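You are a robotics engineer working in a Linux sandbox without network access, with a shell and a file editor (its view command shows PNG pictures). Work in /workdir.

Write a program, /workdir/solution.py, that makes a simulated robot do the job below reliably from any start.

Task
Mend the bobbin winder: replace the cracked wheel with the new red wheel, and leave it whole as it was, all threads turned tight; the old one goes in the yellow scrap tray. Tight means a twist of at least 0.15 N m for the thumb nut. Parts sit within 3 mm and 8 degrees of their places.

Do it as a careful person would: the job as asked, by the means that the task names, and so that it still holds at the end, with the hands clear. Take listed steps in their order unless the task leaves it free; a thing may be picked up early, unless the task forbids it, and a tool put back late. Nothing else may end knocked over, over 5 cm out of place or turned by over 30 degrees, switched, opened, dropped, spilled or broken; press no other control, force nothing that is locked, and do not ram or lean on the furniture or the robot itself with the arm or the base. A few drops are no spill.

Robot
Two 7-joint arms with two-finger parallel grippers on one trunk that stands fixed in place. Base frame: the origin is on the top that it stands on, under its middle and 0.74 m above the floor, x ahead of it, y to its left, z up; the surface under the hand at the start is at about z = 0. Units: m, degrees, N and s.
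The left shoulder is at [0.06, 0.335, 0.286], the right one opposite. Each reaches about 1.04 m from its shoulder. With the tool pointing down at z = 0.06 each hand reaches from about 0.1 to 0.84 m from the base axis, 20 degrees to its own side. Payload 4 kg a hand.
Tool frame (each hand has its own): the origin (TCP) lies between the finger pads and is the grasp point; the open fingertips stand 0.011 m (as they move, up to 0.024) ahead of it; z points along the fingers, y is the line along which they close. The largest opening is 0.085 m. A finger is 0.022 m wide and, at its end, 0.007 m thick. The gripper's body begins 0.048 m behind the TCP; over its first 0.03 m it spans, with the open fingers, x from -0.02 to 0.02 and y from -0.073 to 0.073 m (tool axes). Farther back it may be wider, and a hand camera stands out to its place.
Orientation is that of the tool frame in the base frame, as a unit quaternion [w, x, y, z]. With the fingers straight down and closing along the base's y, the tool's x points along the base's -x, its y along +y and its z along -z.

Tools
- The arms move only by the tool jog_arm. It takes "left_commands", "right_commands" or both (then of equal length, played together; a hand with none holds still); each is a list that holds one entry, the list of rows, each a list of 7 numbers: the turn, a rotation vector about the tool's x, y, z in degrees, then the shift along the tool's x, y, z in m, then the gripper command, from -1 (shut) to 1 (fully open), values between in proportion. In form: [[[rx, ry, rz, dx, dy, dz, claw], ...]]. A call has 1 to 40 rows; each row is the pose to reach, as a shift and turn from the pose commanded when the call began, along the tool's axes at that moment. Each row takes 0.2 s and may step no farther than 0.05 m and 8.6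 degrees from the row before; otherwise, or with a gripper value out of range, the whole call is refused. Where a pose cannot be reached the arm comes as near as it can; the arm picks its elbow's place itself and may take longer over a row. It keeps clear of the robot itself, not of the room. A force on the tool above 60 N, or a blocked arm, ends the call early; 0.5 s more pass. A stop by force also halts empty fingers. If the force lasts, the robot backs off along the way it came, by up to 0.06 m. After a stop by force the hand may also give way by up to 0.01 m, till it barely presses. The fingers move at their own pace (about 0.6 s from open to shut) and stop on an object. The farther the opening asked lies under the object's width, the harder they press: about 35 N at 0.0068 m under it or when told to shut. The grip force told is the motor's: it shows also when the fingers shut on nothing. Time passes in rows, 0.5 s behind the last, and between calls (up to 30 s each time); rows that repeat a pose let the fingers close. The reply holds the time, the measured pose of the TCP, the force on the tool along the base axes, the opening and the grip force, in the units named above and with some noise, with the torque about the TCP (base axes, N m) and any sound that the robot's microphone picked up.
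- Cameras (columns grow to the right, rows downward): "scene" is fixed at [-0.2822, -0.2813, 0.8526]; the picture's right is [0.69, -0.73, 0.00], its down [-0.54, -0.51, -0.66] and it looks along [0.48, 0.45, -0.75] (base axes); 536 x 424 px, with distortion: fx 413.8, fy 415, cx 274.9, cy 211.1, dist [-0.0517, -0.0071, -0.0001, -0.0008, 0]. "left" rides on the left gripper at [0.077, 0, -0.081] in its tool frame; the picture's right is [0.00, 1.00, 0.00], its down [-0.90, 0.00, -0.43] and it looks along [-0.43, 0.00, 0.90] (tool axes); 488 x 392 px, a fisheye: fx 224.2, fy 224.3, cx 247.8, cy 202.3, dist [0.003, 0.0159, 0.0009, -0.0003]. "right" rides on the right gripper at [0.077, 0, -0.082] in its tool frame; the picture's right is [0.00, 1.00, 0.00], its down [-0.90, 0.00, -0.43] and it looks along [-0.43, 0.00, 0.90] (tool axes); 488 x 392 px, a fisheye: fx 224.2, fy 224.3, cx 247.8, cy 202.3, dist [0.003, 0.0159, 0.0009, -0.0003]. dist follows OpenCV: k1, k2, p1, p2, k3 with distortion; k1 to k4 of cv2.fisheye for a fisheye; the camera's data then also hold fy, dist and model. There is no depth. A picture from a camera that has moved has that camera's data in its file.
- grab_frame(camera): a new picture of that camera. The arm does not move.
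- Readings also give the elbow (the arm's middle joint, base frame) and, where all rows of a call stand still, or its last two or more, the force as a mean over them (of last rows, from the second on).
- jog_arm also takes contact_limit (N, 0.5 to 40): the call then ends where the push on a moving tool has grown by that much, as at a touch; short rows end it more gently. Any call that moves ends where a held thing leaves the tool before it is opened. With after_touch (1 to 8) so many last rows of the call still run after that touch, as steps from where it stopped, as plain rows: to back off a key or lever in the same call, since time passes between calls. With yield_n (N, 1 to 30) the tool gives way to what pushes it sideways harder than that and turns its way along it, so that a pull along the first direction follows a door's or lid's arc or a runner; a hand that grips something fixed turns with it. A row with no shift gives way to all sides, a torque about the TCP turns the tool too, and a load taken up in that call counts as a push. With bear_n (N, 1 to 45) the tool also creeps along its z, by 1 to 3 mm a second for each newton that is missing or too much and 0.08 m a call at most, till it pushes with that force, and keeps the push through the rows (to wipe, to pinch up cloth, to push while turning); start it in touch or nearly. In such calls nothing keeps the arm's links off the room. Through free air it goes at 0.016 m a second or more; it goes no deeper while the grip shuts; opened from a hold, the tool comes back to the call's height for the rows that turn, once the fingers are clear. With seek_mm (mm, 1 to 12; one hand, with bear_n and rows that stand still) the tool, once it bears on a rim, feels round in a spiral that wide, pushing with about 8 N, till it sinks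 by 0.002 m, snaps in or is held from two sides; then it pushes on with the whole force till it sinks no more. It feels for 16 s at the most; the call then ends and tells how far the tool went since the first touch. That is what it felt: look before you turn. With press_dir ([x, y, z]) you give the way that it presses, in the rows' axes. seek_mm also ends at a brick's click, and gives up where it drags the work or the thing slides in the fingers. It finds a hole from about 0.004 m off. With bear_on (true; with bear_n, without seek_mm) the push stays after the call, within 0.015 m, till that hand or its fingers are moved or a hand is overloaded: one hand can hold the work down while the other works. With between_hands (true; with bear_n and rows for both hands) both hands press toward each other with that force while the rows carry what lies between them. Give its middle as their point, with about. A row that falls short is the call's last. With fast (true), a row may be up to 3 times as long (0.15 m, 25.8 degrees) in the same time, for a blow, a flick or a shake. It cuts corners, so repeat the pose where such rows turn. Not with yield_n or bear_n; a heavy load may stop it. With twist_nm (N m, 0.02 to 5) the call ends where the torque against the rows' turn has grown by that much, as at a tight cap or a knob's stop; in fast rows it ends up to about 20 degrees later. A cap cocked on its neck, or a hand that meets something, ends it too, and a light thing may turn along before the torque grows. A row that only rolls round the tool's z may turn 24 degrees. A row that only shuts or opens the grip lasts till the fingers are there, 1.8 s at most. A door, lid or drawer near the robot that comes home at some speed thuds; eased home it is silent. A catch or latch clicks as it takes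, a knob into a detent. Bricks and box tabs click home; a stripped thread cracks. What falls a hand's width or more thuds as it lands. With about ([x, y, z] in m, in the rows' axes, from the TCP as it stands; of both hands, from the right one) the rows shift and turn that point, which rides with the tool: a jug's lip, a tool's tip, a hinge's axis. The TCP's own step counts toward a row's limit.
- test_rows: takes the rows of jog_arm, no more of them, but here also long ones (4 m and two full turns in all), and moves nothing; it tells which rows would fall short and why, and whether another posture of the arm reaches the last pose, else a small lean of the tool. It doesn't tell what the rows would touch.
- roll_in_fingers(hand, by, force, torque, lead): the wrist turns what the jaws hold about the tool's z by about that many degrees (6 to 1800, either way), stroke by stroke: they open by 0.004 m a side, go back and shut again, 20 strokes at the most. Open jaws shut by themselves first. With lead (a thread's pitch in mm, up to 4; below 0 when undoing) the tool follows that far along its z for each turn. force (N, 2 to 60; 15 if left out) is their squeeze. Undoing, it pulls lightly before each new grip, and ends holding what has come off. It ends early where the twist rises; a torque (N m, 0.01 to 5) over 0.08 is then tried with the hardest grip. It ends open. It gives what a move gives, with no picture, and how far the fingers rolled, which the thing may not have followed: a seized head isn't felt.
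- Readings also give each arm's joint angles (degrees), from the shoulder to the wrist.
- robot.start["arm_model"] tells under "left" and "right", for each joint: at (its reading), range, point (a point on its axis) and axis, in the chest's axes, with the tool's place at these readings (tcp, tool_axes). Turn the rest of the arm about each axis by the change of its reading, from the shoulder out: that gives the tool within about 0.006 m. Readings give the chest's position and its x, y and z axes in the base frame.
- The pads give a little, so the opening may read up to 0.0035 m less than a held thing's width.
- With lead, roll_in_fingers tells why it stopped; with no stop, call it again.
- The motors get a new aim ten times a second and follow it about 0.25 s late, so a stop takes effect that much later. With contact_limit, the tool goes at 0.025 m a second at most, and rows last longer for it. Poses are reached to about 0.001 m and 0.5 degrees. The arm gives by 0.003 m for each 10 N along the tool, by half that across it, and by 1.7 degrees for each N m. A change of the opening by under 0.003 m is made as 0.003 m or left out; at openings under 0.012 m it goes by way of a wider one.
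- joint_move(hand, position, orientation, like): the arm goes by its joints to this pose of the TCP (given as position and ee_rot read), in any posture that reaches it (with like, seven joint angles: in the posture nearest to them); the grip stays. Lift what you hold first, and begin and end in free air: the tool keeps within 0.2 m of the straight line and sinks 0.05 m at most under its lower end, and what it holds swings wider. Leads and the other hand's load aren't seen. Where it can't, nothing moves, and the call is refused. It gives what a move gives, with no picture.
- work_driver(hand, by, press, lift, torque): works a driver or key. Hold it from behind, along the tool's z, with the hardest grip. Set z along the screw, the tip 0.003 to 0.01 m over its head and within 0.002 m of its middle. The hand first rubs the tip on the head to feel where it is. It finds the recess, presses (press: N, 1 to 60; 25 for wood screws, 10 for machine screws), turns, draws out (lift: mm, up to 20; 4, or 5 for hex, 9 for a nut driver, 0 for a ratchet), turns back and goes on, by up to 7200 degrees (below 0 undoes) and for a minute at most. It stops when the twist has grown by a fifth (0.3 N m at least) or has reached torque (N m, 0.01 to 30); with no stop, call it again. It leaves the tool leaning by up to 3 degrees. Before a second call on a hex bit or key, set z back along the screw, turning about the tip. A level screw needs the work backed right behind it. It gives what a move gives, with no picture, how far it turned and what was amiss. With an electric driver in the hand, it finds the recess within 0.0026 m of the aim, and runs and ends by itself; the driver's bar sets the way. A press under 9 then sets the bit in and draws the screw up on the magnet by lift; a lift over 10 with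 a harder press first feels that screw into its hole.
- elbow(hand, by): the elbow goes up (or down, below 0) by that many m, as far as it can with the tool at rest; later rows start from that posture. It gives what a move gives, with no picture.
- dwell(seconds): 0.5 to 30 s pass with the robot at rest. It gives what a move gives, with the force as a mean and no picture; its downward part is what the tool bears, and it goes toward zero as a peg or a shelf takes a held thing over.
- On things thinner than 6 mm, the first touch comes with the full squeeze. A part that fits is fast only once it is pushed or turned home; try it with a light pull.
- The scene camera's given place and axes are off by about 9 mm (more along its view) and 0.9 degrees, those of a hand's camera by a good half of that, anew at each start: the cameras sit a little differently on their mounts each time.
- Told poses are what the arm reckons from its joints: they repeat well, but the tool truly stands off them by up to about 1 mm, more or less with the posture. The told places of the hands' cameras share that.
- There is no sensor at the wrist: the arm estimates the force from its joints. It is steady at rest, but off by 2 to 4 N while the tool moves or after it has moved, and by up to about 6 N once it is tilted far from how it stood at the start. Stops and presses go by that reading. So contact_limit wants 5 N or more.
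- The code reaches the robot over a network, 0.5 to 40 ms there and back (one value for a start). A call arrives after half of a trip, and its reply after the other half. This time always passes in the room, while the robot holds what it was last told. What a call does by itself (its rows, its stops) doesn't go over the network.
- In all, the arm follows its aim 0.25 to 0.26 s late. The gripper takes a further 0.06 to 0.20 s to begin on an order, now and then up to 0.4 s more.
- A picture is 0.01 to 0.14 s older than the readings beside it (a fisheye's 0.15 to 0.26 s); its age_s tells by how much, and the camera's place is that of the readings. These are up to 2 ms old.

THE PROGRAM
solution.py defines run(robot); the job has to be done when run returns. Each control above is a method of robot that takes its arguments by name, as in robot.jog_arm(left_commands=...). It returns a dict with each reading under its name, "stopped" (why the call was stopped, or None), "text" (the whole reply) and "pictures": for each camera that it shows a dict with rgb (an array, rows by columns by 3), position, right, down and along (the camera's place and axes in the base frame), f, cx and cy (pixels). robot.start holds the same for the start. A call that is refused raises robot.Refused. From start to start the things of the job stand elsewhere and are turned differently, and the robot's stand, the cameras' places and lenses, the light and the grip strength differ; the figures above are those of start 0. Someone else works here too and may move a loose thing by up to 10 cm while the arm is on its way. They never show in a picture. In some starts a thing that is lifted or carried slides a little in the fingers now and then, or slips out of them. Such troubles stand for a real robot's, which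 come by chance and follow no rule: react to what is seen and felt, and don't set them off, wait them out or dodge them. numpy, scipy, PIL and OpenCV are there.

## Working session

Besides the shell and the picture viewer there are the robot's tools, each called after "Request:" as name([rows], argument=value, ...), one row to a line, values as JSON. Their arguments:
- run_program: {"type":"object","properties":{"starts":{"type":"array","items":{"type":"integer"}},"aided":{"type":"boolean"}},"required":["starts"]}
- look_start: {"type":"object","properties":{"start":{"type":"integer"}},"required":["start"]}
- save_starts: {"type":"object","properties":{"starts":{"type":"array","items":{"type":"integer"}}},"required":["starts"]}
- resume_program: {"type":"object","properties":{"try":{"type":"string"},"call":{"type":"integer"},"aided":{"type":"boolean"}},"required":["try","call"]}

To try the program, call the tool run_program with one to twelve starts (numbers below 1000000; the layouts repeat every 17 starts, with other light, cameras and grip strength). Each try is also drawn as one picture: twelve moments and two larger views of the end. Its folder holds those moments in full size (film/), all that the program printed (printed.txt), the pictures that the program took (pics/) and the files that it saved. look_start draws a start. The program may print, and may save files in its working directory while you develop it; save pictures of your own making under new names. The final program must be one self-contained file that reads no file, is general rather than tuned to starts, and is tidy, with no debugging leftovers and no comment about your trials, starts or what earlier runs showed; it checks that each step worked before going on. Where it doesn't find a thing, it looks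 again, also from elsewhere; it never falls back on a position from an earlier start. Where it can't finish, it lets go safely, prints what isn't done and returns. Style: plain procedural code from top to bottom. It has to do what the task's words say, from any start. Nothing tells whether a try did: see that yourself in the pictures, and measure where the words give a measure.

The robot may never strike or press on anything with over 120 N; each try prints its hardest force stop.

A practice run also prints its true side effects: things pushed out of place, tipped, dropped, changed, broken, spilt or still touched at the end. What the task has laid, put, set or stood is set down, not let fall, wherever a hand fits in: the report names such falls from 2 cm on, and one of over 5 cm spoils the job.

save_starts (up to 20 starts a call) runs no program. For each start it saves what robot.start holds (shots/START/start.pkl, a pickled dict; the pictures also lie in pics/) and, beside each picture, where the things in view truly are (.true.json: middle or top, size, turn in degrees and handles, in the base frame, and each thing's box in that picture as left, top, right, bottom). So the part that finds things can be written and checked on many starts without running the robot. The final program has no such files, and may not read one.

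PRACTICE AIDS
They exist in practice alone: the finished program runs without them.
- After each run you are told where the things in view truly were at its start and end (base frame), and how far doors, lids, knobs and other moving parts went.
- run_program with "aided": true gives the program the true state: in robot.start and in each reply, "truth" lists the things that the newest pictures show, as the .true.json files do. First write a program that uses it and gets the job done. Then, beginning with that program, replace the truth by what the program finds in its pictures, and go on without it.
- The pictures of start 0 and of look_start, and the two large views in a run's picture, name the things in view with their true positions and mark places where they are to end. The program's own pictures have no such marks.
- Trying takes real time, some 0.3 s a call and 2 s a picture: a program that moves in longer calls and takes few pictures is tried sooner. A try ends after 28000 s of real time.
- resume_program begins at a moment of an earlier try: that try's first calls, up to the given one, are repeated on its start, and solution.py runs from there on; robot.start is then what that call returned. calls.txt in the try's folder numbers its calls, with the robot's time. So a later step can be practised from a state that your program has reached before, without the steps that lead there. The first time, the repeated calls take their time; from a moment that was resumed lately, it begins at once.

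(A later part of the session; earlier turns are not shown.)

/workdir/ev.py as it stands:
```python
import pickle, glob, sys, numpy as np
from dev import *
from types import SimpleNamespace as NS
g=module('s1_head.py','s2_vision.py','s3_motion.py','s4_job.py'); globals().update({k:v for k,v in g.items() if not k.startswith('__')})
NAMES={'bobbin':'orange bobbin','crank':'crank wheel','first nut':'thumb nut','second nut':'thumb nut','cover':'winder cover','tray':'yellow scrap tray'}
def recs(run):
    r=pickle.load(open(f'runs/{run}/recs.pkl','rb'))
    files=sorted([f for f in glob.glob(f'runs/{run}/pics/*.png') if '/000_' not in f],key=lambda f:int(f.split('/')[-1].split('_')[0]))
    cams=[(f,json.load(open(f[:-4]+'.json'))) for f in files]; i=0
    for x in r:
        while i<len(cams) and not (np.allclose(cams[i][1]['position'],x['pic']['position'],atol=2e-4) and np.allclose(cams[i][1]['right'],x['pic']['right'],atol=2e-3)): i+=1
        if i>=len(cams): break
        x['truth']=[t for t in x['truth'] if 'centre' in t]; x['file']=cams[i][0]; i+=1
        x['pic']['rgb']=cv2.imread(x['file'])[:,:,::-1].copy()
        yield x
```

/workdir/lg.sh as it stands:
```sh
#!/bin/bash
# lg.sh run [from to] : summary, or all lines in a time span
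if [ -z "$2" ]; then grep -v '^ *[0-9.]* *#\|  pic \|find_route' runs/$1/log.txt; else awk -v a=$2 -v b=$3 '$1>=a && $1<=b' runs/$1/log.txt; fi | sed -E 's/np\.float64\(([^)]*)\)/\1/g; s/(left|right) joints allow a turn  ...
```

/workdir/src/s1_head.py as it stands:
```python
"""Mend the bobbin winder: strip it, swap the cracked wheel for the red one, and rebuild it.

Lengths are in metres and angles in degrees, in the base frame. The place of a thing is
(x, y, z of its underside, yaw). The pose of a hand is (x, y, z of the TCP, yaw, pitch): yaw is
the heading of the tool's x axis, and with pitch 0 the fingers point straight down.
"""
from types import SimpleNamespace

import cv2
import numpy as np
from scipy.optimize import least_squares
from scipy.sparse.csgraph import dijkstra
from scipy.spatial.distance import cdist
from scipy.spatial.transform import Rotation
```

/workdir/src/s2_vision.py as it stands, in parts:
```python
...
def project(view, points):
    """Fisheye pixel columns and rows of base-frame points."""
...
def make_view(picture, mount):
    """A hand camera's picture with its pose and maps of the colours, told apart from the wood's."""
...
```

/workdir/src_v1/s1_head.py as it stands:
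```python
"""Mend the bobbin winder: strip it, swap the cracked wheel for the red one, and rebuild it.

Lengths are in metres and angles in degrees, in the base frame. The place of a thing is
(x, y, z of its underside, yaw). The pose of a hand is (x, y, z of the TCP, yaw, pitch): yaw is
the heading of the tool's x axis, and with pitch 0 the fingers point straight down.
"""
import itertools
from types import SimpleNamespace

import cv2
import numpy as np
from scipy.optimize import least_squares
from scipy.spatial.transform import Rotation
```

Request:
run_program(starts=[26,30,32,29,19,18,23,24,20,27,31,21], aided=true)

```text
start 26: the program ran to its end; ended at 1071 s after 501 calls; force stops 0; side effects: none; picture: runs/013_start26/film.png
truly, at the start (base frame, m): drive wheel middle [0.21, -0.231, 0.034], turned -45.0 degrees; winding spindle middle [0.261, -0.282, 0.035], turned -45.0 degrees; red wheel middle [0.246, -0.123, 0.006], turned -38.0 degrees; winder cover middle [0.23, -0.252, 0.039], turned -45.0 degrees; crank wheel middle [0.21, -0.231, 0.06], turned -45.0 degrees; orange bobbin middle [0.261, -0.282, 0.05], turned -45.0 degrees; thumb nut middle [0.167, -0.188, 0.05], turned -45.0 degrees; thumb nut middle [0.294, -0.315, 0.05], turned -45.0 degrees; cracked wheel middle [0.242, -0.263, 0.02], turned -45.0 degrees; winder scrap top [0.421, -0.499, 0.004], turned -45.0 degrees; leaflet middle [0.526, -0.128, 0.133], turned -38.0 degrees; yellow scrap tray middle [0.421, -0.499, 0.013], turned -45.0 degrees
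truly, at the end (base frame, m): drive wheel middle [0.21, -0.231, 0.034], turned -45.0 degrees; winding spindle middle [0.261, -0.282, 0.035], turned -38.0 degrees; red wheel middle [0.242, -0.263, 0.02], turned -68.0 degrees; winder cover middle [0.23, -0.252, 0.038], turned -45.0 degrees; crank wheel middle [0.249, -0.156, 0.009], turned 133.0 degrees; orange bobbin middle [0.336, -0.206, 0.006], turned -45.0 degrees; thumb nut middle [0.167, -0.188, 0.05], turned 90.0 degrees; thumb nut middle [0.294, -0.315, 0.05], turned 23.0 degrees; cracked wheel middle [0.419, -0.494, 0.01], turned 0.0 degrees; winder scrap top [0.421, -0.499, 0.004], turned -45.0 degrees; leaflet middle [0.526, -0.128, 0.133], turned -38.0 degrees; yellow scrap tray middle [0.421, -0.499, 0.013], turned -45.0 degrees
Stopped because the crank was not between the fingers. Not done: fit the crank; fit the bobbin.

start 30: the program ran to its end; ended at 842 s after 361 calls; force stops 0; side effects: none; picture: runs/013_start30/film.png
truly, at the start (base frame, m): drive wheel middle [0.21, -0.231, 0.034], turned -45.0 degrees; red wheel middle [0.157, -0.094, 0.006], turned 34.0 degrees; winder cover middle [0.231, -0.252, 0.039], turned -45.0 degrees; crank wheel middle [0.21, -0.231, 0.06], turned -45.0 degrees; orange bobbin middle [0.261, -0.282, 0.05], turned -45.0 degrees; thumb nut middle [0.167, -0.188, 0.05], turned -45.0 degrees; thumb nut middle [0.294, -0.315, 0.05], turned -45.0 degrees; cracked wheel middle [0.242, -0.263, 0.02], turned -45.0 degrees; winder scrap top [0.421, -0.499, 0.004], turned -45.0 degrees; yellow scrap tray middle [0.421, -0.499, 0.013], turned -45.0 degrees; leaflet middle [0.493, -0.141, 0.133], turned -60.0 degrees
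truly, at the end (base frame, m): drive wheel middle [0.21, -0.231, 0.034], turned -44.0 degrees; red wheel middle [0.242, -0.263, 0.02], turned 109.0 degrees; winder cover middle [0.23, -0.252, 0.038], turned -45.0 degrees; crank wheel middle [0.21, -0.231, 0.06], turned -47.0 degrees; orange bobbin middle [0.26, -0.281, 0.05], turned -46.0 degrees; thumb nut middle [0.167, -0.188, 0.05], turned 6.0 degrees; thumb nut middle [0.294, -0.315, 0.05], turned 110.0 degrees; cracked wheel middle [0.415, -0.497, 0.01], turned 1.0 degrees; winder scrap top [0.421, -0.499, 0.004], turned -45.0 degrees; leaflet middle [0.493, -0.141, 0.133], turned -60.0 degrees; yellow scrap tray middle [0.421, -0.499, 0.013], turned -45.0 degrees
The winder is mended and the cracked wheel is in the tray.

start 32: the program ran to its end; ended at 840 s after 387 calls; force stops 0; side effects: none; picture: runs/013_start32/film.png
truly, at the start (base frame, m): drive wheel middle [0.21, -0.231, 0.034], turned -45.0 degrees; red wheel middle [0.08, -0.096, 0.006], turned -12.0 degrees; winder cover middle [0.23, -0.252, 0.039], turned -45.0 degrees; crank wheel middle [0.21, -0.231, 0.06], turned -45.0 degrees; orange bobbin middle [0.261, -0.282, 0.05], turned -45.0 degrees; thumb nut middle [0.167, -0.188, 0.05], turned -45.0 degrees; thumb nut middle [0.294, -0.315, 0.05], turned -45.0 degrees; cracked wheel middle [0.242, -0.263, 0.02], turned -45.0 degrees; winder scrap top [0.284, -0.416, 0.004], turned -63.0 degrees; leaflet middle [0.451, -0.039, 0.133], turned -34.0 degrees; yellow scrap tray middle [0.284, -0.416, 0.013], turned -63.0 degrees
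truly, at the end (base frame, m): drive wheel middle [0.21, -0.232, 0.034], turned -45.0 degrees; winding spindle middle [0.261, -0.282, 0.035], turned -45.0 degrees; red wheel middle [0.242, -0.263, 0.02], turned 34.0 degrees; winder cover middle [0.231, -0.252, 0.038], turned -46.0 degrees; crank wheel middle [0.21, -0.232, 0.06], turned -47.0 degrees; orange bobbin middle [0.261, -0.283, 0.05], turned -7.0 degrees; thumb nut middle [0.167, -0.188, 0.05], turned 13.0 degrees; thumb nut middle [0.294, -0.315, 0.05], turned 98.0 degrees; cracked wheel middle [0.279, -0.402, 0.01], turned -104.0 degrees; winder scrap top [0.284, -0.416, 0.004], turned -63.0 degrees; leaflet middle [0.451, -0.039, 0.133], turned -34.0 degrees; yellow scrap tray middle [0.284, -0.416, 0.013], turned -63.0 degrees
The winder is mended and the cracked wheel is in the tray.

start 29: the program ran to its end; ended at 892 s after 378 calls; force stops 0; side effects: none; picture: runs/013_start29/film.png
truly, at the start (base frame, m): drive wheel middle [0.21, -0.231, 0.034], turned -45.0 degrees; red wheel middle [0.047, -0.17, 0.006], turned 28.0 degrees; winder cover middle [0.23, -0.252, 0.039], turned -45.0 degrees; crank wheel middle [0.21, -0.231, 0.06], turned -45.0 degrees; orange bobbin middle [0.261, -0.282, 0.05], turned -45.0 degrees; thumb nut middle [0.167, -0.188, 0.05], turned -45.0 degrees; thumb nut middle [0.294, -0.315, 0.05], turned -45.0 degrees; cracked wheel middle [0.242, -0.263, 0.02], turned -45.0 degrees; winder scrap top [0.421, -0.499, 0.004], turned -45.0 degrees; leaflet middle [0.386, -0.111, 0.133], turned -38.0 degrees; yellow scrap tray middle [0.421, -0.499, 0.013], turned -45.0 degrees
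truly, at the end (base frame, m): drive wheel middle [0.21, -0.231, 0.034], turned -46.0 degrees; winding spindle middle [0.26, -0.282, 0.035], turned -47.0 degrees; red wheel middle [0.242, -0.263, 0.02], turned 148.0 degrees; winder cover middle [0.229, -0.252, 0.038], turned -45.0 degrees; crank wheel middle [0.21, -0.231, 0.06], turned -45.0 degrees; orange bobbin middle [0.26, -0.282, 0.05], turned -45.0 degrees; thumb nut middle [0.167, -0.188, 0.05], turned 27.0 degrees; thumb nut middle [0.294, -0.315, 0.05], turned 20.0 degrees; cracked wheel middle [0.419, -0.496, 0.01], turned -90.0 degrees; winder scrap top [0.421, -0.499, 0.004], turned -45.0 degrees; leaflet middle [0.386, -0.111, 0.133], turned -38.0 degrees; yellow scrap tray middle [0.421, -0.499, 0.013], turned -45.0 degrees
The winder is mended and the cracked wheel is in the tray.

start 19: the program ran to its end; ended at 820 s after 344 calls; force stops 0; side effects: none; picture: runs/013_start19/film.png
truly, at the start (base frame, m): drive wheel middle [0.21, -0.231, 0.034], turned -45.0 degrees; red wheel middle [0.073, -0.126, 0.006], turned 15.0 degrees; winder cover middle [0.23, -0.252, 0.039], turned -45.0 degrees; crank wheel middle [0.21, -0.231, 0.06], turned -45.0 degrees; orange bobbin middle [0.261, -0.282, 0.05], turned -45.0 degrees; thumb nut middle [0.167, -0.188, 0.05], turned -45.0 degrees; thumb nut middle [0.294, -0.315, 0.05], turned -45.0 degrees; cracked wheel middle [0.242, -0.263, 0.02], turned -45.0 degrees; winder scrap top [0.367, -0.378, 0.004], turned 32.0 degrees; leaflet middle [0.371, -0.116, 0.133], turned -45.0 degrees; yellow scrap tray middle [0.367, -0.378, 0.013], turned 32.0 degrees
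truly, at the end (base frame, m): drive wheel middle [0.21, -0.232, 0.034], turned -46.0 degrees; red wheel middle [0.242, -0.263, 0.02], turned 105.0 degrees; winder cover middle [0.231, -0.252, 0.038], turned -44.0 degrees; crank wheel middle [0.21, -0.232, 0.06], turned -46.0 degrees; orange bobbin middle [0.261, -0.282, 0.05], turned -45.0 degrees; thumb nut middle [0.167, -0.188, 0.05], turned 135.0 degrees; thumb nut middle [0.294, -0.315, 0.05], turned 19.0 degrees; cracked wheel middle [0.364, -0.373, 0.01], turned -61.0 degrees; winder scrap top [0.367, -0.378, 0.004], turned 32.0 degrees; leaflet middle [0.371, -0.116, 0.133], turned -45.0 degrees; yellow scrap tray middle [0.367, -0.378, 0.013], turned 32.0 degrees
The winder is mended and the cracked wheel is in the tray.

start 18: the program ran to its end; ended at 870 s after 390 calls; force stops 0; side effects: none; picture: runs/013_start18/film.png
truly, at the start (base frame, m): drive wheel middle [0.21, -0.231, 0.034], turned -45.0 degrees; winding spindle middle [0.261, -0.282, 0.035], turned -45.0 degrees; red wheel middle [0.001, -0.168, 0.006], turned -28.0 degrees; winder cover middle [0.23, -0.252, 0.039], turned -45.0 degrees; crank wheel middle [0.21, -0.231, 0.06], turned -45.0 degrees; orange bobbin middle [0.261, -0.282, 0.05], turned -45.0 degrees; thumb nut middle [0.167, -0.188, 0.05], turned -45.0 degrees; thumb nut middle [0.294, -0.315, 0.05], turned -45.0 degrees; cracked wheel middle [0.242, -0.263, 0.02], turned -45.0 degrees; winder scrap top [0.421, -0.499, 0.004], turned -45.0 degrees; yellow scrap tray middle [0.421, -0.499, 0.013], turned -45.0 degrees; leaflet middle [0.413, -0.079, 0.133], turned -33.0 degrees
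truly, at the end (base frame, m): drive wheel middle [0.21, -0.231, 0.034], turned -45.0 degrees; winding spindle middle [0.261, -0.282, 0.035], turned -45.0 degrees; red wheel middle [0.242, -0.263, 0.02], turned -31.0 degrees; winder cover middle [0.23, -0.252, 0.038], turned -45.0 degrees; crank wheel middle [0.21, -0.231, 0.06], turned -45.0 degrees; orange bobbin middle [0.261, -0.282, 0.05], turned -45.0 degrees; thumb nut middle [0.167, -0.188, 0.05], turned 16.0 degrees; thumb nut middle [0.294, -0.315, 0.05], turned 21.0 degrees; cracked wheel middle [0.42, -0.494, 0.01], turned -41.0 degrees; winder scrap top [0.421, -0.499, 0.004], turned -45.0 degrees; leaflet middle [0.413, -0.079, 0.133], turned -33.0 degrees; yellow scrap tray middle [0.421, -0.499, 0.013], turned -45.0 degrees
The winder is mended and the cracked wheel is in the tray.

start 23: the program ran to its end; ended at 851 s after 365 calls; force stops 0; side effects: none; picture: runs/013_start23/film.png
truly, at the start (base frame, m): drive wheel middle [0.21, -0.231, 0.034], turned -45.0 degrees; red wheel middle [0.263, -0.176, 0.006], turned -139.0 degrees; winder cover middle [0.231, -0.252, 0.039], turned -45.0 degrees; crank wheel middle [0.21, -0.231, 0.06], turned -45.0 degrees; orange bobbin middle [0.261, -0.282, 0.05], turned -45.0 degrees; thumb nut middle [0.167, -0.188, 0.05], turned -45.0 degrees; thumb nut middle [0.294, -0.315, 0.05], turned -45.0 degrees; cracked wheel middle [0.242, -0.263, 0.02], turned -45.0 degrees; winder scrap top [0.421, -0.499, 0.004], turned -45.0 degrees; yellow scrap tray middle [0.421, -0.499, 0.013], turned -45.0 degrees; leaflet middle [0.352, -0.044, 0.133], turned -48.0 degrees
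truly, at the end (base frame, m): drive wheel middle [0.21, -0.231, 0.034], turned -45.0 degrees; winding spindle middle [0.261, -0.282, 0.035], turned -42.0 degrees; red wheel middle [0.242, -0.263, 0.02], turned -63.0 degrees; winder cover middle [0.231, -0.253, 0.038], turned -45.0 degrees; crank wheel middle [0.21, -0.231, 0.06], turned -41.0 degrees; orange bobbin middle [0.261, -0.283, 0.05], turned -45.0 degrees; thumb nut middle [0.167, -0.188, 0.05], turned 29.0 degrees; thumb nut middle [0.294, -0.315, 0.05], turned 19.0 degrees; cracked wheel middle [0.417, -0.497, 0.01], turned -90.0 degrees; winder scrap top [0.421, -0.499, 0.004], turned -45.0 degrees; leaflet middle [0.352, -0.044, 0.133], turned -48.0 degrees; yellow scrap tray middle [0.421, -0.499, 0.013], turned -45.0 degrees
The winder is mended and the cracked wheel is in the tray.

start 24: the program ran to its end; ended at 856 s after 369 calls; force stops 0; side effects: none; picture: runs/013_start24/film.png
truly, at the start (base frame, m): drive wheel middle [0.21, -0.231, 0.034], turned -45.0 degrees; red wheel middle [0.089, -0.113, 0.006], turned -41.0 degrees; winder cover middle [0.23, -0.252, 0.039], turned -45.0 degrees; crank wheel middle [0.21, -0.231, 0.06], turned -45.0 degrees; orange bobbin middle [0.261, -0.282, 0.05], turned -45.0 degrees; thumb nut middle [0.167, -0.188, 0.05], turned -45.0 degrees; thumb nut middle [0.294, -0.315, 0.05], turned -45.0 degrees; cracked wheel middle [0.242, -0.263, 0.02], turned -45.0 degrees; winder scrap top [0.421, -0.499, 0.004], turned -45.0 degrees; leaflet middle [0.365, 0.015, 0.133], turned -62.0 degrees; yellow scrap tray middle [0.421, -0.499, 0.013], turned -45.0 degrees
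truly, at the end (base frame, m): drive wheel middle [0.21, -0.232, 0.034], turned -46.0 degrees; winding spindle middle [0.261, -0.282, 0.035], turned -40.0 degrees; red wheel middle [0.242, -0.263, 0.02], turned 5.0 degrees; winder cover middle [0.231, -0.252, 0.038], turned -45.0 degrees; crank wheel middle [0.21, -0.232, 0.06], turned -47.0 degrees; orange bobbin middle [0.261, -0.283, 0.05], turned -45.0 degrees; thumb nut middle [0.167, -0.188, 0.05], turned 16.0 degrees; thumb nut middle [0.294, -0.315, 0.05], turned 23.0 degrees; cracked wheel middle [0.418, -0.497, 0.01], turned 16.0 degrees; winder scrap top [0.421, -0.499, 0.004], turned -45.0 degrees; leaflet middle [0.365, 0.015, 0.133], turned -62.0 degrees; yellow scrap tray middle [0.421, -0.499, 0.013], turned -45.0 degrees
The winder is mended and the cracked wheel is in the tray.

start 20: the program ran to its end; ended at 811 s after 379 calls; force stops 0; side effects: none; picture: runs/013_start20/film.png
truly, at the start (base frame, m): drive wheel middle [0.185, 0.188, 0.034], turned -90.0 degrees; winding spindle middle [0.185, 0.116, 0.035], turned -90.0 degrees; red wheel middle [0.003, 0.21, 0.006], turned 159.0 degrees; winder cover middle [0.185, 0.159, 0.039], turned -90.0 degrees; crank wheel middle [0.185, 0.188, 0.06], turned -90.0 degrees; orange bobbin middle [0.185, 0.116, 0.05], turned -90.0 degrees; thumb nut middle [0.185, 0.249, 0.05], turned -90.0 degrees; thumb nut middle [0.185, 0.069, 0.05], turned -90.0 degrees; cracked wheel middle [0.185, 0.143, 0.02], turned -90.0 degrees; winder scrap top [0.145, -0.15, 0.004], turned -90.0 degrees; leaflet middle [0.478, 0.202, 0.133], turned -80.0 degrees; yellow scrap tray middle [0.145, -0.15, 0.013], turned -90.0 degrees
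truly, at the end (base frame, m): drive wheel middle [0.185, 0.188, 0.034], turned -90.0 degrees; winding spindle middle [0.185, 0.116, 0.035], turned -90.0 degrees; red wheel middle [0.185, 0.143, 0.02], turned 129.0 degrees; winder cover middle [0.185, 0.159, 0.038], turned -90.0 degrees; crank wheel middle [0.185, 0.188, 0.06], turned -91.0 degrees; orange bobbin middle [0.185, 0.117, 0.05], turned -75.0 degrees; thumb nut middle [0.185, 0.249, 0.05], turned -22.0 degrees; thumb nut middle [0.185, 0.069, 0.05], turned 14.0 degrees; cracked wheel middle [0.145, -0.14, 0.01], turned -135.0 degrees; winder scrap top [0.145, -0.15, 0.004], turned -90.0 degrees; leaflet middle [0.478, 0.202, 0.133], turned -80.0 degrees
The winder is mended and the cracked wheel is in the tray.

start 27: the program ran to its end; ended at 795 s after 346 calls; force stops 0; side effects: none; picture: runs/013_start27/film.png
truly, at the start (base frame, m): drive wheel middle [0.185, 0.088, 0.034], turned -90.0 degrees; winding spindle middle [0.185, 0.016, 0.035], turned -90.0 degrees; red wheel middle [0.029, 0.205, 0.006], turned -111.0 degrees; winder cover middle [0.185, 0.059, 0.039], turned -90.0 degrees; crank wheel middle [0.185, 0.088, 0.06], turned -90.0 degrees; orange bobbin middle [0.185, 0.016, 0.05], turned -90.0 degrees; thumb nut middle [0.185, 0.149, 0.05], turned -90.0 degrees; thumb nut middle [0.185, -0.031, 0.05], turned -90.0 degrees; cracked wheel middle [0.185, 0.043, 0.02], turned -90.0 degrees; winder scrap top [0.233, -0.113, 0.004], turned 50.0 degrees; leaflet middle [0.477, -0.052, 0.133], turned -97.0 degrees; yellow scrap tray middle [0.233, -0.113, 0.013], turned 50.0 degrees
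truly, at the end (base frame, m): drive wheel middle [0.185, 0.088, 0.034], turned -90.0 degrees; winding spindle middle [0.185, 0.016, 0.035], turned -90.0 degrees; red wheel middle [0.185, 0.043, 0.02], turned -156.0 degrees; winder cover middle [0.185, 0.058, 0.038], turned -90.0 degrees; crank wheel middle [0.185, 0.088, 0.06], turned -87.0 degrees; orange bobbin middle [0.185, 0.017, 0.05], turned -90.0 degrees; thumb nut middle [0.185, 0.149, 0.05], turned -27.0 degrees; thumb nut middle [0.185, -0.031, 0.05], turned 58.0 degrees; cracked wheel middle [0.239, -0.118, 0.01], turned -75.0 degrees; winder scrap top [0.233, -0.113, 0.004], turned 50.0 degrees; leaflet middle [0.477, -0.052, 0.133], turned -97.0 degrees; yellow scrap tray middle [0.233, -0.113, 0.013], turned 50.0 degrees
The winder is mended and the cracked wheel is in the tray.

start 31: the program ran to its end; ended at 800 s after 345 calls; force stops 0; side effects: none; picture: runs/013_start31/film.png
truly, at the start (base frame, m): drive wheel middle [0.185, 0.188, 0.034], turned -90.0 degrees; winding spindle middle [0.185, 0.116, 0.035], turned -90.0 degrees; red wheel middle [0.049, 0.192, 0.006], turned 152.0 degrees; winder cover middle [0.185, 0.159, 0.039], turned -90.0 degrees; crank wheel middle [0.185, 0.188, 0.06], turned -90.0 degrees; orange bobbin middle [0.185, 0.116, 0.05], turned -90.0 degrees; thumb nut middle [0.185, 0.249, 0.05], turned -90.0 degrees; thumb nut middle [0.185, 0.069, 0.05], turned -90.0 degrees; cracked wheel middle [0.185, 0.143, 0.02], turned -90.0 degrees; winder scrap top [0.145, -0.15, 0.004], turned -90.0 degrees; leaflet middle [0.494, 0.206, 0.133], turned -86.0 degrees; yellow scrap tray middle [0.145, -0.15, 0.013], turned -90.0 degrees
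truly, at the end (base frame, m): drive wheel middle [0.185, 0.188, 0.034], turned -86.0 degrees; winding spindle middle [0.185, 0.116, 0.035], turned -90.0 degrees; red wheel middle [0.185, 0.143, 0.02], turned 107.0 degrees; winder cover middle [0.185, 0.158, 0.038], turned -89.0 degrees; crank wheel middle [0.184, 0.188, 0.06], turned -86.0 degrees; orange bobbin middle [0.185, 0.117, 0.05], turned -76.0 degrees; thumb nut middle [0.185, 0.249, 0.05], turned -24.0 degrees; thumb nut middle [0.185, 0.069, 0.05], turned 11.0 degrees; cracked wheel middle [0.148, -0.138, 0.01], turned -134.0 degrees; winder scrap top [0.145, -0.15, 0.004], turned -90.0 degrees; leaflet middle [0.494, 0.206, 0.133], turned -86.0 degrees
The winder is mended and the cracked wheel is in the tray.

start 21: the program ran to its end; ended at 877 s after 391 calls; force stops 0; side effects: none; picture: runs/013_start21/film.png
truly, at the start (base frame, m): drive wheel middle [0.21, -0.231, 0.034], turned -45.0 degrees; red wheel middle [0.302, -0.199, 0.006], turned -90.0 degrees; winder cover middle [0.23, -0.252, 0.039], turned -45.0 degrees; crank wheel middle [0.21, -0.231, 0.06], turned -45.0 degrees; orange bobbin middle [0.261, -0.282, 0.05], turned -45.0 degrees; thumb nut middle [0.167, -0.188, 0.05], turned -45.0 degrees; thumb nut middle [0.294, -0.315, 0.05], turned -45.0 degrees; cracked wheel middle [0.242, -0.263, 0.02], turned -45.0 degrees; winder scrap top [0.205, -0.373, 0.004], turned -129.0 degrees; leaflet middle [0.456, -0.109, 0.133], turned -46.0 degrees; yellow scrap tray middle [0.205, -0.373, 0.013], turned -129.0 degrees
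truly, at the end (base frame, m): drive wheel middle [0.21, -0.231, 0.034], turned -45.0 degrees; red wheel middle [0.242, -0.263, 0.02], turned -45.0 degrees; winder cover middle [0.23, -0.252, 0.038], turned -45.0 degrees; crank wheel middle [0.21, -0.231, 0.06], turned -43.0 degrees; orange bobbin middle [0.26, -0.282, 0.05], turned -45.0 degrees; thumb nut middle [0.167, -0.188, 0.05], turned 32.0 degrees; thumb nut middle [0.294, -0.315, 0.05], turned 110.0 degrees; cracked wheel middle [0.198, -0.364, 0.01], turned -15.0 degrees; winder scrap top [0.205, -0.373, 0.004], turned -129.0 degrees; leaflet middle [0.456, -0.109, 0.133], turned -46.0 degrees
The winder is mended and the cracked wheel is in the tray.
```

```bash
cd /workdir; grep -a '!!' runs/013_*/log.txt | cut -c1-150; echo; W=200 ./lg.sh 013_start26 | sed -n '/put_back (.crank/,$p' | head -50
```

```text
runs/013_start18/log.txt: 371.7 !! Setback the cracked wheel slipped out of the fingers in follow
runs/013_start20/log.txt: 392.6 !! Setback the first nut was not between the fingers in close_on
runs/013_start21/log.txt: 356.4 !! Setback the tray is not where it was in find
runs/013_start21/log.txt: 369.9 !! Setback the cracked wheel is not where it was in find
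runs/013_start26/log.txt: 849.0 !! Setback the crank slipped out of the fingers in follow
runs/013_start26/log.txt: 869.5 !! Setback the crank was not between the fingers in close_on
runs/013_start26/log.txt: 892.0 !! Setback the crank was not between the fingers in close_on
runs/013_start26/log.txt: 915.5 !! Setback the crank was not between the fingers in close_on
runs/013_start26/log.txt: 940.7 !! Setback the crank was not between the fingers in close_on
runs/013_start26/log.txt: 965.9 !! Setback the crank was not between the fingers in close_on
runs/013_start26/log.txt: 989.5 !! Setback the crank was not between the fingers in close_on
runs/013_start26/log.txt:1013.9 !! Setback the crank was not between the fingers in close_on
runs/013_start26/log.txt:1041.1 !! Setback the crank was not between the fingers in close_on
runs/013_start26/log.txt:1063.9 !! Setback the crank was not between the fingers in close_on
runs/013_start32/log.txt: 807.8 !! Setback the bobbin slipped out of the fingers in follow

 837.1 ===== put_back ('crank',) real 1273
 840.2 approach left [0.1846, -0.0858, 0.0253, -75.5, 0.0] 
 840.2 search_table ('crank', [0.1859, -0.0858, 0.0, 22.0], 0.43, 'TRUE [0.186, -0.086] z[0.0, 0.032] yaw 15.0 tilt 0 d=[-0.1, 0.2]') 
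 844.9 hold crank [-0.1 -0.  25.7] pitch 0.0 
 849.0 !! Setback the crank slipped out of the fingers in follow
 853.5 approach left [0.1998, -0.052, 0.16, 300.0, 0.0] 
 856.1 approach left [0.1598, -0.092, 0.16, 240.0, 0.0] 
 858.1 approach left [0.2798, -0.212, 0.16, 210.0, 0.0] 
 858.1 search_table ('crank', [0.2551, -0.1582, 0.0, -4.6], 0.22, 'TRUE [0.25, -0.159] z[-0.022, 0.039] yaw 130.0 tilt 144 d=[5.1, 0.8]') 
 858.1 search_heaps ('crank', [0.2515, -0.158, 0.008, -72.7], 0.19, 'TRUE [0.25, -0.159] z[-0.022, 0.039] yaw 130.0 tilt 144 d=[1.5, 1.0]') cpu 2.7
 864.0 approach left [0.2551, -0.1582, 0.0253, -94.6, 0.0] 
 869.5 !! Setback the crank was not between the fingers in close_on
 874.9 approach left [0.2951, -0.0382, 0.16, 210.0, 0.0] 
 878.2 approach left [0.1751, -0.1582, 0.16, 300.0, 0.0] 
 880.9 approach left [0.3751, -0.1182, 0.16, 240.0, 0.0] 
 880.9 search_table ('crank', [0.2521, -0.1574, 0.0, -54.8], 0.2, 'TRUE [0.249, -0.161] z[-0.022, 0.039] yaw 133.0 tilt 144 d=[3.1, 3.6]') 
 880.9 search_heaps ('crank', [0.2526, -0.2349, 0.0017, -129.8], -0.05, 'TRUE [0.249, -0.161] z[-0.022, 0.039] yaw 133.0 tilt 144 d=[3.6, -73.9]') cpu 2.6
 886.4 approach left [0.2521, -0.1574, 0.0253, -144.9, 0.0] 
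 892.0 !! Setback the crank was not between the fingers in close_on
 899.1 approach left [0.2121, -0.0374, 0.16, 330.0, 0.0] 
 901.0 approach left [0.1321, -0.1174, 0.16, 300.0, 0.0] 
 903.0 approach left [0.2921, -0.1174, 0.16, 300.0, 0.0] 
 903.0 search_table ('crank', [0.2516, -0.1577, 0.0, -71.5], 0.21, 'TRUE [0.249, -0.159] z[-0.022, 0.039] yaw 133.0 tilt 144 d=[2.6, 1.3]') 
 903.0 search_heaps ('crank', [0.2062, -0.1671, 0.0347, 63.3], -0.1, 'TRUE [0.249, -0.159] z[-0.022, 0.039] yaw 133.0 tilt 144 d=[-42.8, -8.1]') cpu 2.6
 909.9 approach left [0.2516, -0.1577, 0.0253, -161.6, 0.0] 
 915.5 !! Setback the crank was not between the fingers in close_on
 923.8 approach left [0.1716, -0.0777, 0.16, 0.0, 0.0] 
 926.4 approach left [0.1316, -0.1177, 0.16, 300.0, 0.0] 
 929.7 approach left [0.3716, -0.1577, 0.16, 210.0, 0.0] 
 929.7 search_table ('crank', [0.2523, -0.1554, 0.0, -56.9], 0.24, 'TRUE [0.248, -0.159] z[-0.022, 0.039] yaw 133.0 tilt 144 d=[4.3, 3.6]') 
 929.7 search_heaps ('crank', [0.2294, -0.1791, 0.0475, -111.5], -0.12, 'TRUE [0.248, -0.159] z[-0.022, 0.039] yaw 133.0 tilt 144 d=[-18.6, -20.1]') cpu 2.7
 935.2 approach left [0.2523, -0.1554, 0.0253, -147.0, 0.0] 
 940.7 !! Setback the crank was not between the fingers in close_on
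 948.5 approach left [0.1723, -0.0754, 0.16, 0.0, 0.0] 
 951.9 approach left [0.1723, -0.1154, 0.16, 270.0, 0.0] 
 953.6 approach left [0.2523, -0.1154, 0.16, 300.0, 0.0] 
 953.6 search_table ('crank', [0.2516, -0.1552, 0.0, -75.4], 0.22, 'TRUE [0.248, -0.158] z[-0.022, 0.039] yaw 134.0 tilt 144 d=[3.6, 2.8]') 
 953.6 search_heaps ('crank', [0.2111, -0.1626, 0.0478, 26.5], -0.13, 'TRUE [0.248, -0.158] z[-0.022, 0.039] yaw 134.0 tilt 144 d=[-36.9, -4.6]') cpu 2.4
 960.5 approach left [0.2516, -0.1552, 0.0253, -165.5, 0.0] 
 965.9 !! Setback the crank was not between the fingers in close_on
 970.8 approach left [0.2916, -0.0352, 0.16, 210.0, 0.0] 
 974.2 approach left [0.1716, -0.1552, 0.16, 300.0, 0.0] 
 975.9 approach left [0.2516, -0.1152, 0.16, 330.0, 0.0] 
 975.9 search_table ('crank', [0.2508, -0.1542, 0.0, -76.1], 0.21, 'TRUE [0.248, -0.156] z[-0.022, 0.039] yaw 134.0 tilt 144 d=[2.8, 1.8]') 
 975.9 search_heaps ('crank', [0.2151, -0.1766, 0.0275, 82.6], -0.1, 'TRUE [0.248, -0.156] z[-0.022, 0.039] yaw 134.0 tilt 144 d=[-32.9, -20.6]') cpu 2.6
 984.1 approach left [0.2508, -0.1542, 0.0253, -166.2, 0.0] 
 989.5 !! Setback the crank was not between the fingers in close_on
 997.0 approach left [0.2108, -0.0342, 0.16, 330.0, 0.0] 
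 999.5 approach left [0.1708, -0.0742, 0.13, 270.0, 0.0] 
1001.3 approach left [0.2508, -0.1542, 0.16, 300.0, 0.0] 
```

```bash
cd /workdir; W=260 ./lg.sh 013_start26 844 870; ls runs/013_start26/pics | tail -32 | tr '\n' ' '
```

```text
 844.9   #351 l jog 1  [0.1858, -0.0858, 0.0257, -75.3, 0.2] w 0.0403 31.6 F [1.1, 0.1, 1.1] el [0.06, 0.04, 0.59]  J[230.0, -90.0]
 844.9 hold crank [-0.1 -0.  25.7] pitch 0.0 
 846.5   #352 l jog 5  [0.1856, -0.0861, 0.0656, -75.3, 0.2] w 0.0403 31.6 F [-1.3, 0.8, 1.1] el [0.05, 0.07, 0.61]  J[230.0, -90.0]
 846.5 find_route [[0.19, -0.114, 0.12, -117.1, 0.1], [0.209, -0.23, 0.12, -142.5, 0.0]] 
 849.0   #354 l jog 14  [0.1997, -0.1721, 0.1195, 230.1, -0.2] w 0.0019 2.7 F [-0.6, 0.1, 2.0] el [0.08, 0.06, 0.61] STOP row 11 : the held thing left the toolJ[160.0, -150.0] | heard: thud
 849.0 !! Setback the crank slipped out of the fingers in follow
 849.9   #355 l jog 1  [0.2001, -0.1725, 0.1193, 230.1, -0.1] w 0.0141 0.0 F [0.5, 0.6, 1.2] el [0.08, 0.06, 0.61]  J[160.0, -150.0]
 853.5   #357 l jog 11  [0.1993, -0.052, 0.1603, -59.9, -0.1] w 0.0848 0.0 F [-0.2, 0.1, 0.6] el [0.04, 0.14, 0.66]  J[250.0, -130.0]
 853.5 approach left [0.1998, -0.052, 0.16, 300.0, 0.0] 
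 853.5   pic 358 left
 856.1   #360 l jog 9  [0.1601, -0.0923, 0.1602, 239.9, 0.0] w 0.0848 0.1 F [0.0, 0.2, 1.7] el [0.05, 0.14, 0.66]  J[190.0, -170.0]
 856.1 approach left [0.1598, -0.092, 0.16, 240.0, 0.0] 
 856.1   pic 361 left
 858.1   #363 l jog 6  [0.2805, -0.2117, 0.1599, 210.1, 0.1] w 0.0848 0.1 F [0.7, -0.5, 1.4] el [0.14, 0.04, 0.58]  J[120.0, -290.0]
 858.1 approach left [0.2798, -0.212, 0.16, 210.0, 0.0] 
 858.1   pic 364 left
 858.1 search_table ('crank', [0.2551, -0.1582, 0.0, -4.6], 0.22, 'TRUE [0.25, -0.159] z[-0.022, 0.039] yaw 130.0 tilt 144 d=[5.1, 0.8]') 
 858.1 search_heaps ('crank', [0.2515, -0.158, 0.008, -72.7], 0.19, 'TRUE [0.25, -0.159] z[-0.022, 0.039] yaw 130.0 tilt 144 d=[1.5, 1.0]') cpu 2.7
 864.0   #366 l jog 9  [0.2554, -0.1581, 0.0892, 265.5, 0.1] w 0.056 0.0 F [-1.3, 0.6, 1.5] el [0.09, 0.04, 0.58]  J[190.0, -200.0]
 864.0 approach left [0.2551, -0.1582, 0.0253, -94.6, 0.0] 
 865.2   #367 l jog 3  [0.2548, -0.1579, 0.0498, 265.4, 0.0] w 0.056 0.0 F [0.0, 0.2, 2.0] el [0.1, 0.02, 0.57]  J[190.0, -250.0]
 867.1   #368 l jog 7 {'contact_limit': 8} [0.2547, -0.1586, 0.0252, 265.4, 0.2] w 0.056 0.2 F [-1.2, 0.2, 2.3] el [0.1, 0.01, 0.56]  J[190.0, -250.0]
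 868.5   #369 l jog 1  [0.2544, -0.1585, 0.0252, 265.4, 0.2] w 0.0454 31.4 F [-1.1, 0.1, 2.6] el [0.1, 0.01, 0.56]  J[190.0, -250.0]
 869.5   #370 l jog 1  [0.2544, -0.1585, 0.0251, 265.4, 0.2] w 0.056 0.3 F [-1.2, 0.2, 2.5] el [0.1, 0.01, 0.56]  J[190.0, -250.0]
 869.5 !! Setback the crank was not between the fingers in close_on
466_left.json 466_left.png 476_left.json 476_left.png 479_left.json 479_left.png 482_left.json 482_left.png 493_left.json 493_left.png 496_left.json 496_left.png 499_left.json 499_left.png 509_left.json 509_left.png 512_left.json 512_left.png 515_left.json 515_left.png 526_left.json 526_left.png 529_left.json 529_left.png 532_left.json 532_left.png 542_left.json 542_left.png 545_left.json 545_left.png 548_left.json 548_left.png 
```

```bash
cd /workdir; ls runs/013_start26/pics/*.png | sed 's/.*\///' | sort -n | tr '\n' ' '; python3 - <<'E'
from ev import *
R=[x for x in recs('013_start26') if x['call'] in (358,361,364)]
ims=[]
for x in R:
    v=make_view(x['pic'],np.zeros(6)); c,r=project(v,np.array([[0.25,-0.159,0.008]]))
    c,r=int(c[0]),int(r[0]); im=x['pic']['rgb'][max(0,r-50):r+50,max(0,c-50):c+50]
    ims.append(cv2.resize(im,(400,400),interpolation=cv2.INTER_CUBIC))
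cv2.imwrite('v/a.png',np.hstack(ims)[:,:,::-1])
E
```

```text
000_left.png 000_right.png 000_scene.png 006_left.png 010_left.png 013_left.png 017_left.png 020_left.png 024_left.png 027_left.png 200_right.png 207_right.png 212_right.png 217_left.png 224_left.png 233_left.png 242_left.png 245_left.png 252_left.png 258_left.png 261_left.png 270_left.png 315_left.png 323_left.png 326_left.png 330_left.png 334_left.png 343_left.png 389_left.png 393_left.png 396_left.png 400_left.png 410_left.png 413_left.png 416_left.png 427_left.png 430_left.png 433_left.png 443_left.png 446_left.png 449_left.png 460_left.png 463_left.png 466_left.png 476_left.png 479_left.png 482_left.png 493_left.png 496_left.png 499_left.png 509_left.png 512_left.png 515_left.png 526_left.png 529_left.png 532_left.png 542_left.png 545_left.png 548_left.png 
```

View /workdir/v/a.png

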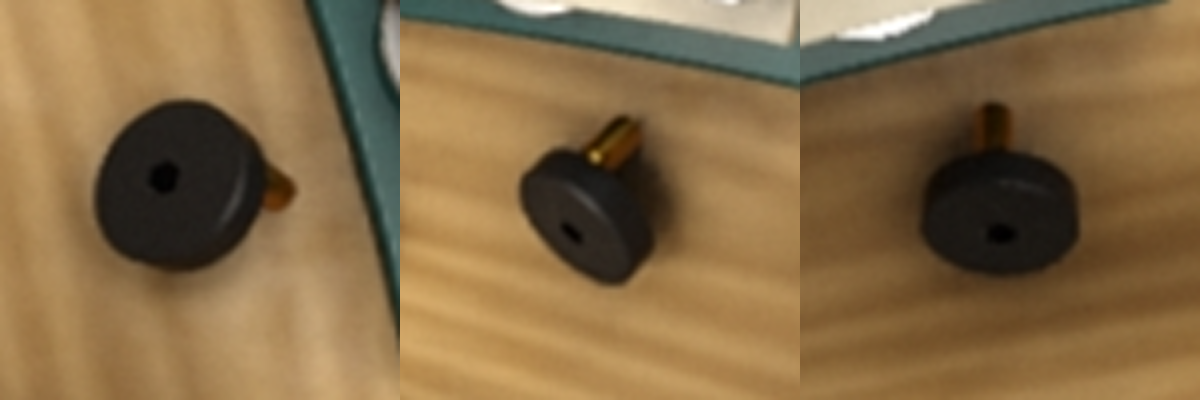

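```bash
cd /workdir; for f in $(grep -al 'left the tool\|slipped' runs/01[0-3]*/log.txt); do echo $f; grep -a -B1 'slipped out' $f | grep -a -v '^--' | sed -E 's/np\.float64\(([^)]*)\)/\1/g; s/el \[[^]]*\]//; s/(left|right) joints allow.*\]//' | cut -c1-170; done; echo; W=220 ./lg.sh 013_start20 383 400; echo; W=200 ./lg.sh 013_start21 | sed -n '/scrap/,/red wheel/p'
```

```text
runs/010_start1/log.txt
  66.2   #46 l jog 9  [0.1396, -0.0861, 0.0903, 239.8, 0.2] w 0.0179 3.3 F [1.6, -0.9, -0.1]  STOP stopped in row 9 (left hand): the held thing left the tool; the command
  66.2 !! Setback the crank slipped out of the fingers in follow
runs/010_start2/log.txt
runs/011_start1/log.txt
 335.0   #148 l jog 10 {'contact_limit': 16} [0.229, -0.2517, 0.0807, -45.3, 0.1] w 0.0221 2.9 F [-0.4, 1.6, 0.2]  STOP stopped in row 9 (left hand): the held thing left 
 335.0 !! Setback the cover slipped out of the fingers in follow
 351.4   #159 l jog 9  [0.3732, -0.2776, 0.0907, -45.3, -0.1] w 0.0 29.9 F [-1.2, 1.6, 0.5]  STOP stopped in row 8 (left hand): the held thing left the tool; the commande
 351.4 !! Setback the cover slipped out of the fingers in follow
runs/011_start11/log.txt
 324.9   #137 l jog 40  [-0.0299, -0.167, 0.1197, 255.2, -0.2] w 0.0 27.7 F [1.0, -0.9, -0.8]  STOP stopped in row 36 (left hand): the held thing left the tool; the comma
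 324.9 !! Setback the second nut slipped out of the fingers in follow
runs/011_start4/log.txt
 764.9   #339 l jog 7  [0.2601, -0.1463, 0.0692, -74.7, 0.4] w 0.0 21.5 F [-1.1, 0.2, -0.4]  STOP stopped in row 5 (left hand): the held thing left the tool; the commande
 764.9 !! Setback the bobbin slipped out of the fingers in follow
runs/011_start5/log.txt
  41.8   #31 l jog 7  [0.1852, -0.3569, 0.0901, -45.0, 0.0] w 0.0 27.3 F [0.7, 1.6, 0.2]  STOP stopped in row 7 (left hand): the held thing left the tool; the commanded p
  41.8 !! Setback the bobbin slipped out of the fingers in follow
runs/012_start11/log.txt
 343.0   #147 l jog 19 {'contact_limit': 6} [0.0189, -0.1927, 0.0336, 239.3, -0.1] w 0.0061 2.3 F [0.7, -0.7, 0.2]  STOP stopped in row 9 (left hand): the held thing left
 343.0 !! Setback the cover slipped out of the fingers in follow
runs/013_start18/log.txt
 371.7   #168 r jog 13  [0.462, -0.4152, 0.07, 7.7, 0.1] w 0.0017 2.7 F [-0.7, 0.8, -0.2]  STOP stopped in row 8 (right hand): the held thing left the tool; the commanded
 371.7 !! Setback the cracked wheel slipped out of the fingers in follow
runs/013_start26/log.txt
 849.0   #354 l jog 14  [0.1997, -0.1721, 0.1195, 230.1, -0.2] w 0.0019 2.7 F [-0.6, 0.1, 2.0]  STOP stopped in row 11 (left hand): the held thing left the tool; the comm
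 849.0 !! Setback the crank slipped out of the fingers in follow
runs/013_start32/log.txt
 807.8   #360 l jog 19 {'contact_limit': 6} [0.3361, -0.2226, 0.0405, -14.7, -8.2] w 0.0 25.7 F [-0.7, -0.5, 1.5]  STOP stopped in row 7 (left hand): the held thing left 
 807.8 !! Setback the bobbin slipped out of the fingers in follow

 383.5   #187 r jog 1  [0.185, 0.159, 0.0586, 89.6, -0.0] w 0.0584 0.0 F [0.1, -0.3, -0.8] el [0.19, -0.07, 0.59]  J[220.0, -210.0]
 385.0   #188 r jog 5  [0.1844, 0.1586, 0.1089, 89.8, 0.0] w 0.0584 0.1 F [0.2, 0.5, -1.3] el [0.18, -0.09, 0.61]  J[220.0, -210.0]
 385.0   pic 189 right
 385.0 sight ('cover', [0.1853, 0.1588, 0.034, -90.3], 0.47, 'moved', array([-0.2, -0.1]), 'TRUE [0.185, 0.159] z[0.034, 0.043] yaw -90.0 tilt 0 d=[0.3, -0.2]') 
 385.0 ===== put_back ('first nut',) real 532
 387.4   #191 r jog 7  [0.245, 0.3092, 0.0905, 78.8, -0.2] w 0.0424 0.0 F [1.3, 0.5, -1.2] el [0.2, 0.01, 0.49]  J[190.0, -190.0]
 387.4 approach right [0.2458, 0.3093, 0.0267, 78.4, 0.0] 
 387.4   pic 192 right
 387.4 search_table ('first nut', [0.2468, 0.3096, 0.0, 0.0], 0.44, 'TRUE [0.246, 0.31] z[0.0, 0.015] yaw -26.0 tilt 0 d=[0.8, -0.4]') 
 388.5   #193 r jog 3  [0.2466, 0.3096, 0.0515, 78.3, -0.2] w 0.0424 0.0 F [0.9, 0.8, -1.0] el [0.2, 0.02, 0.47]  J[190.0, -190.0]
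 390.4   #194 r jog 7 {'contact_limit': 8} [0.2467, 0.3097, 0.026, 78.3, -0.1] w 0.0424 0.0 F [0.6, 0.6, -0.3] el [0.2, 0.02, 0.46]  J[200.0, -190.0]
 391.5   #195 r jog 1  [0.2467, 0.31, 0.0269, 78.3, -0.1] w 0.0 24.0 F [-0.1, -0.2, -0.7] el [0.2, 0.02, 0.46]  J[200.0, -190.0]
 392.6   #196 r jog 1  [0.2466, 0.31, 0.0266, 78.3, -0.1] w 0.0424 0.1 F [-0.1, -0.2, -0.6] el [0.2, 0.02, 0.46]  J[200.0, -190.0]
 392.6 !! Setback the first nut was not between the fingers in close_on
 395.1   #197 r jog 10  [0.2473, 0.3101, 0.1208, 78.3, -0.1] w 0.0424 0.2 F [0.0, 0.5, -1.0] el [0.2, 0.01, 0.5]  J[190.0, -190.0]
 397.9   #199 r jog 8  [0.3266, 0.3095, 0.1593, 120.3, 0.1] w 0.0852 0.1 F [-0.1, 1.4, -1.0] el [0.24, 0.01, 0.46]  J[230.0, -130.0]
 397.9 approach right [0.3268, 0.3096, 0.16, 120.0, 0.0] 
 397.9   pic 200 right
 399.9   #202 r jog 7  [0.1665, 0.2292, 0.1597, 90.2, 0.1] w 0.0852 0.1 F [-0.2, 0.6, -0.3] el [0.16, -0.06, 0.59]  J[210.0, 0.0]
 399.9 approach right [0.1668, 0.2296, 0.16, 90.0, 0.0] 
 399.9   pic 203 right

 335.3 ===== scrap ('cracked wheel',) real 498
 339.3 approach left [0.2412, -0.2635, 0.0399, -45.4, 0.0] 
 344.2 hold cracked wheel [ 0.   0.  25.9] pitch 0.0 
 349.7 approach left [0.1942, -0.3604, 0.0299, 315.0, 0.0] 
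 349.7 search_table ('tray', [0.2029, -0.3728, 0.0, 49.5], 0.33, 'TRUE [0.205, -0.373] z[0.0, 0.025] yaw -129.0 tilt 0 d=[-2.1, 0.2]') 
 356.4 search_table ('tray', [0.2065, -0.3748, 0.0, 57.8], 0.42, 'TRUE [0.205, -0.374] z[0.0, 0.025] yaw -129.0 tilt 0 d=[1.5, -0.8]') 
 356.4 !! Setback the tray is not where it was in find
 362.7 approach left [0.2429, -0.2528, 0.16, 210.0, 0.0] 
 364.5 approach left [0.2029, -0.3328, 0.16, 240.0, 0.0] 
 367.0 approach left [0.2429, -0.3328, 0.16, 300.0, 0.0] 
 367.0 search_table ('tray', [0.2023, -0.3723, 0.0, 50.7], 0.54, 'TRUE [0.205, -0.374] z[0.0, 0.025] yaw -129.0 tilt 0 d=[-2.7, 1.7]') 
 367.0 search_heaps ('tray', [0.2023, -0.3733, 0.0, 50.9], 0.74, 'TRUE [0.205, -0.374] z[0.0, 0.025] yaw -129.0 tilt 0 d=[-2.7, 0.7]') 
 369.9 approach left [0.1934, -0.3655, 0.0299, 299.8, 0.0] 
 369.9 search_table ('cracked wheel', [0.1728, -0.3441, 0.0, 0.0], -0.19, 'TRUE [0.194, -0.365] z[0.004, 0.016] yaw -45.0 tilt 0 d=[-21.2, 20.9]') 
 369.9 !! Setback the cracked wheel is not where it was in find
 373.9 approach left [0.1934, -0.2455, 0.16, 300.0, 0.0] 
 377.3 approach left [0.2334, -0.3255, 0.16, 210.0, 0.0] 
 379.9 approach left [0.2334, -0.3255, 0.16, 270.0, 0.0] 
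 379.9 search_table ('cracked wheel', [0.2133, -0.3083, 0.0, 0.0], -0.17, 'TRUE [0.194, -0.365] z[0.004, 0.016] yaw -45.0 tilt 0 d=[19.3, 56.7]') 
 379.9 search_heaps ('cracked wheel', [0.1934, -0.3655, 0.0043, 0.0], 0.27, 'TRUE [0.194, -0.365] z[0.004, 0.016] yaw -45.0 tilt 0 d=[-0.6, -0.5]') 
 382.4 approach left [0.1934, -0.3655, 0.0302, 300.1, 0.0] 
 387.4 hold cracked wheel [-0.8  0.  25.9] pitch 0.0 askew
 392.2 approach left [0.1937, -0.3662, 0.0299, 330.0, 0.0] 
 392.2 search_table ('tray', [0.207, -0.3711, 0.0, 51.5], 0.31, 'TRUE [0.205, -0.373] z[0.0, 0.025] yaw -129.0 tilt 0 d=[2.0, 1.9]') 
 399.5 search_table ('tray', [0.2097, -0.373, 0.0, 45.7], 0.42, 'TRUE [0.205, -0.373] z[0.0, 0.025] yaw -129.0 tilt 0 d=[4.7, 0.0]') 
 399.5 ===== put_back ('red wheel',) real 578
```

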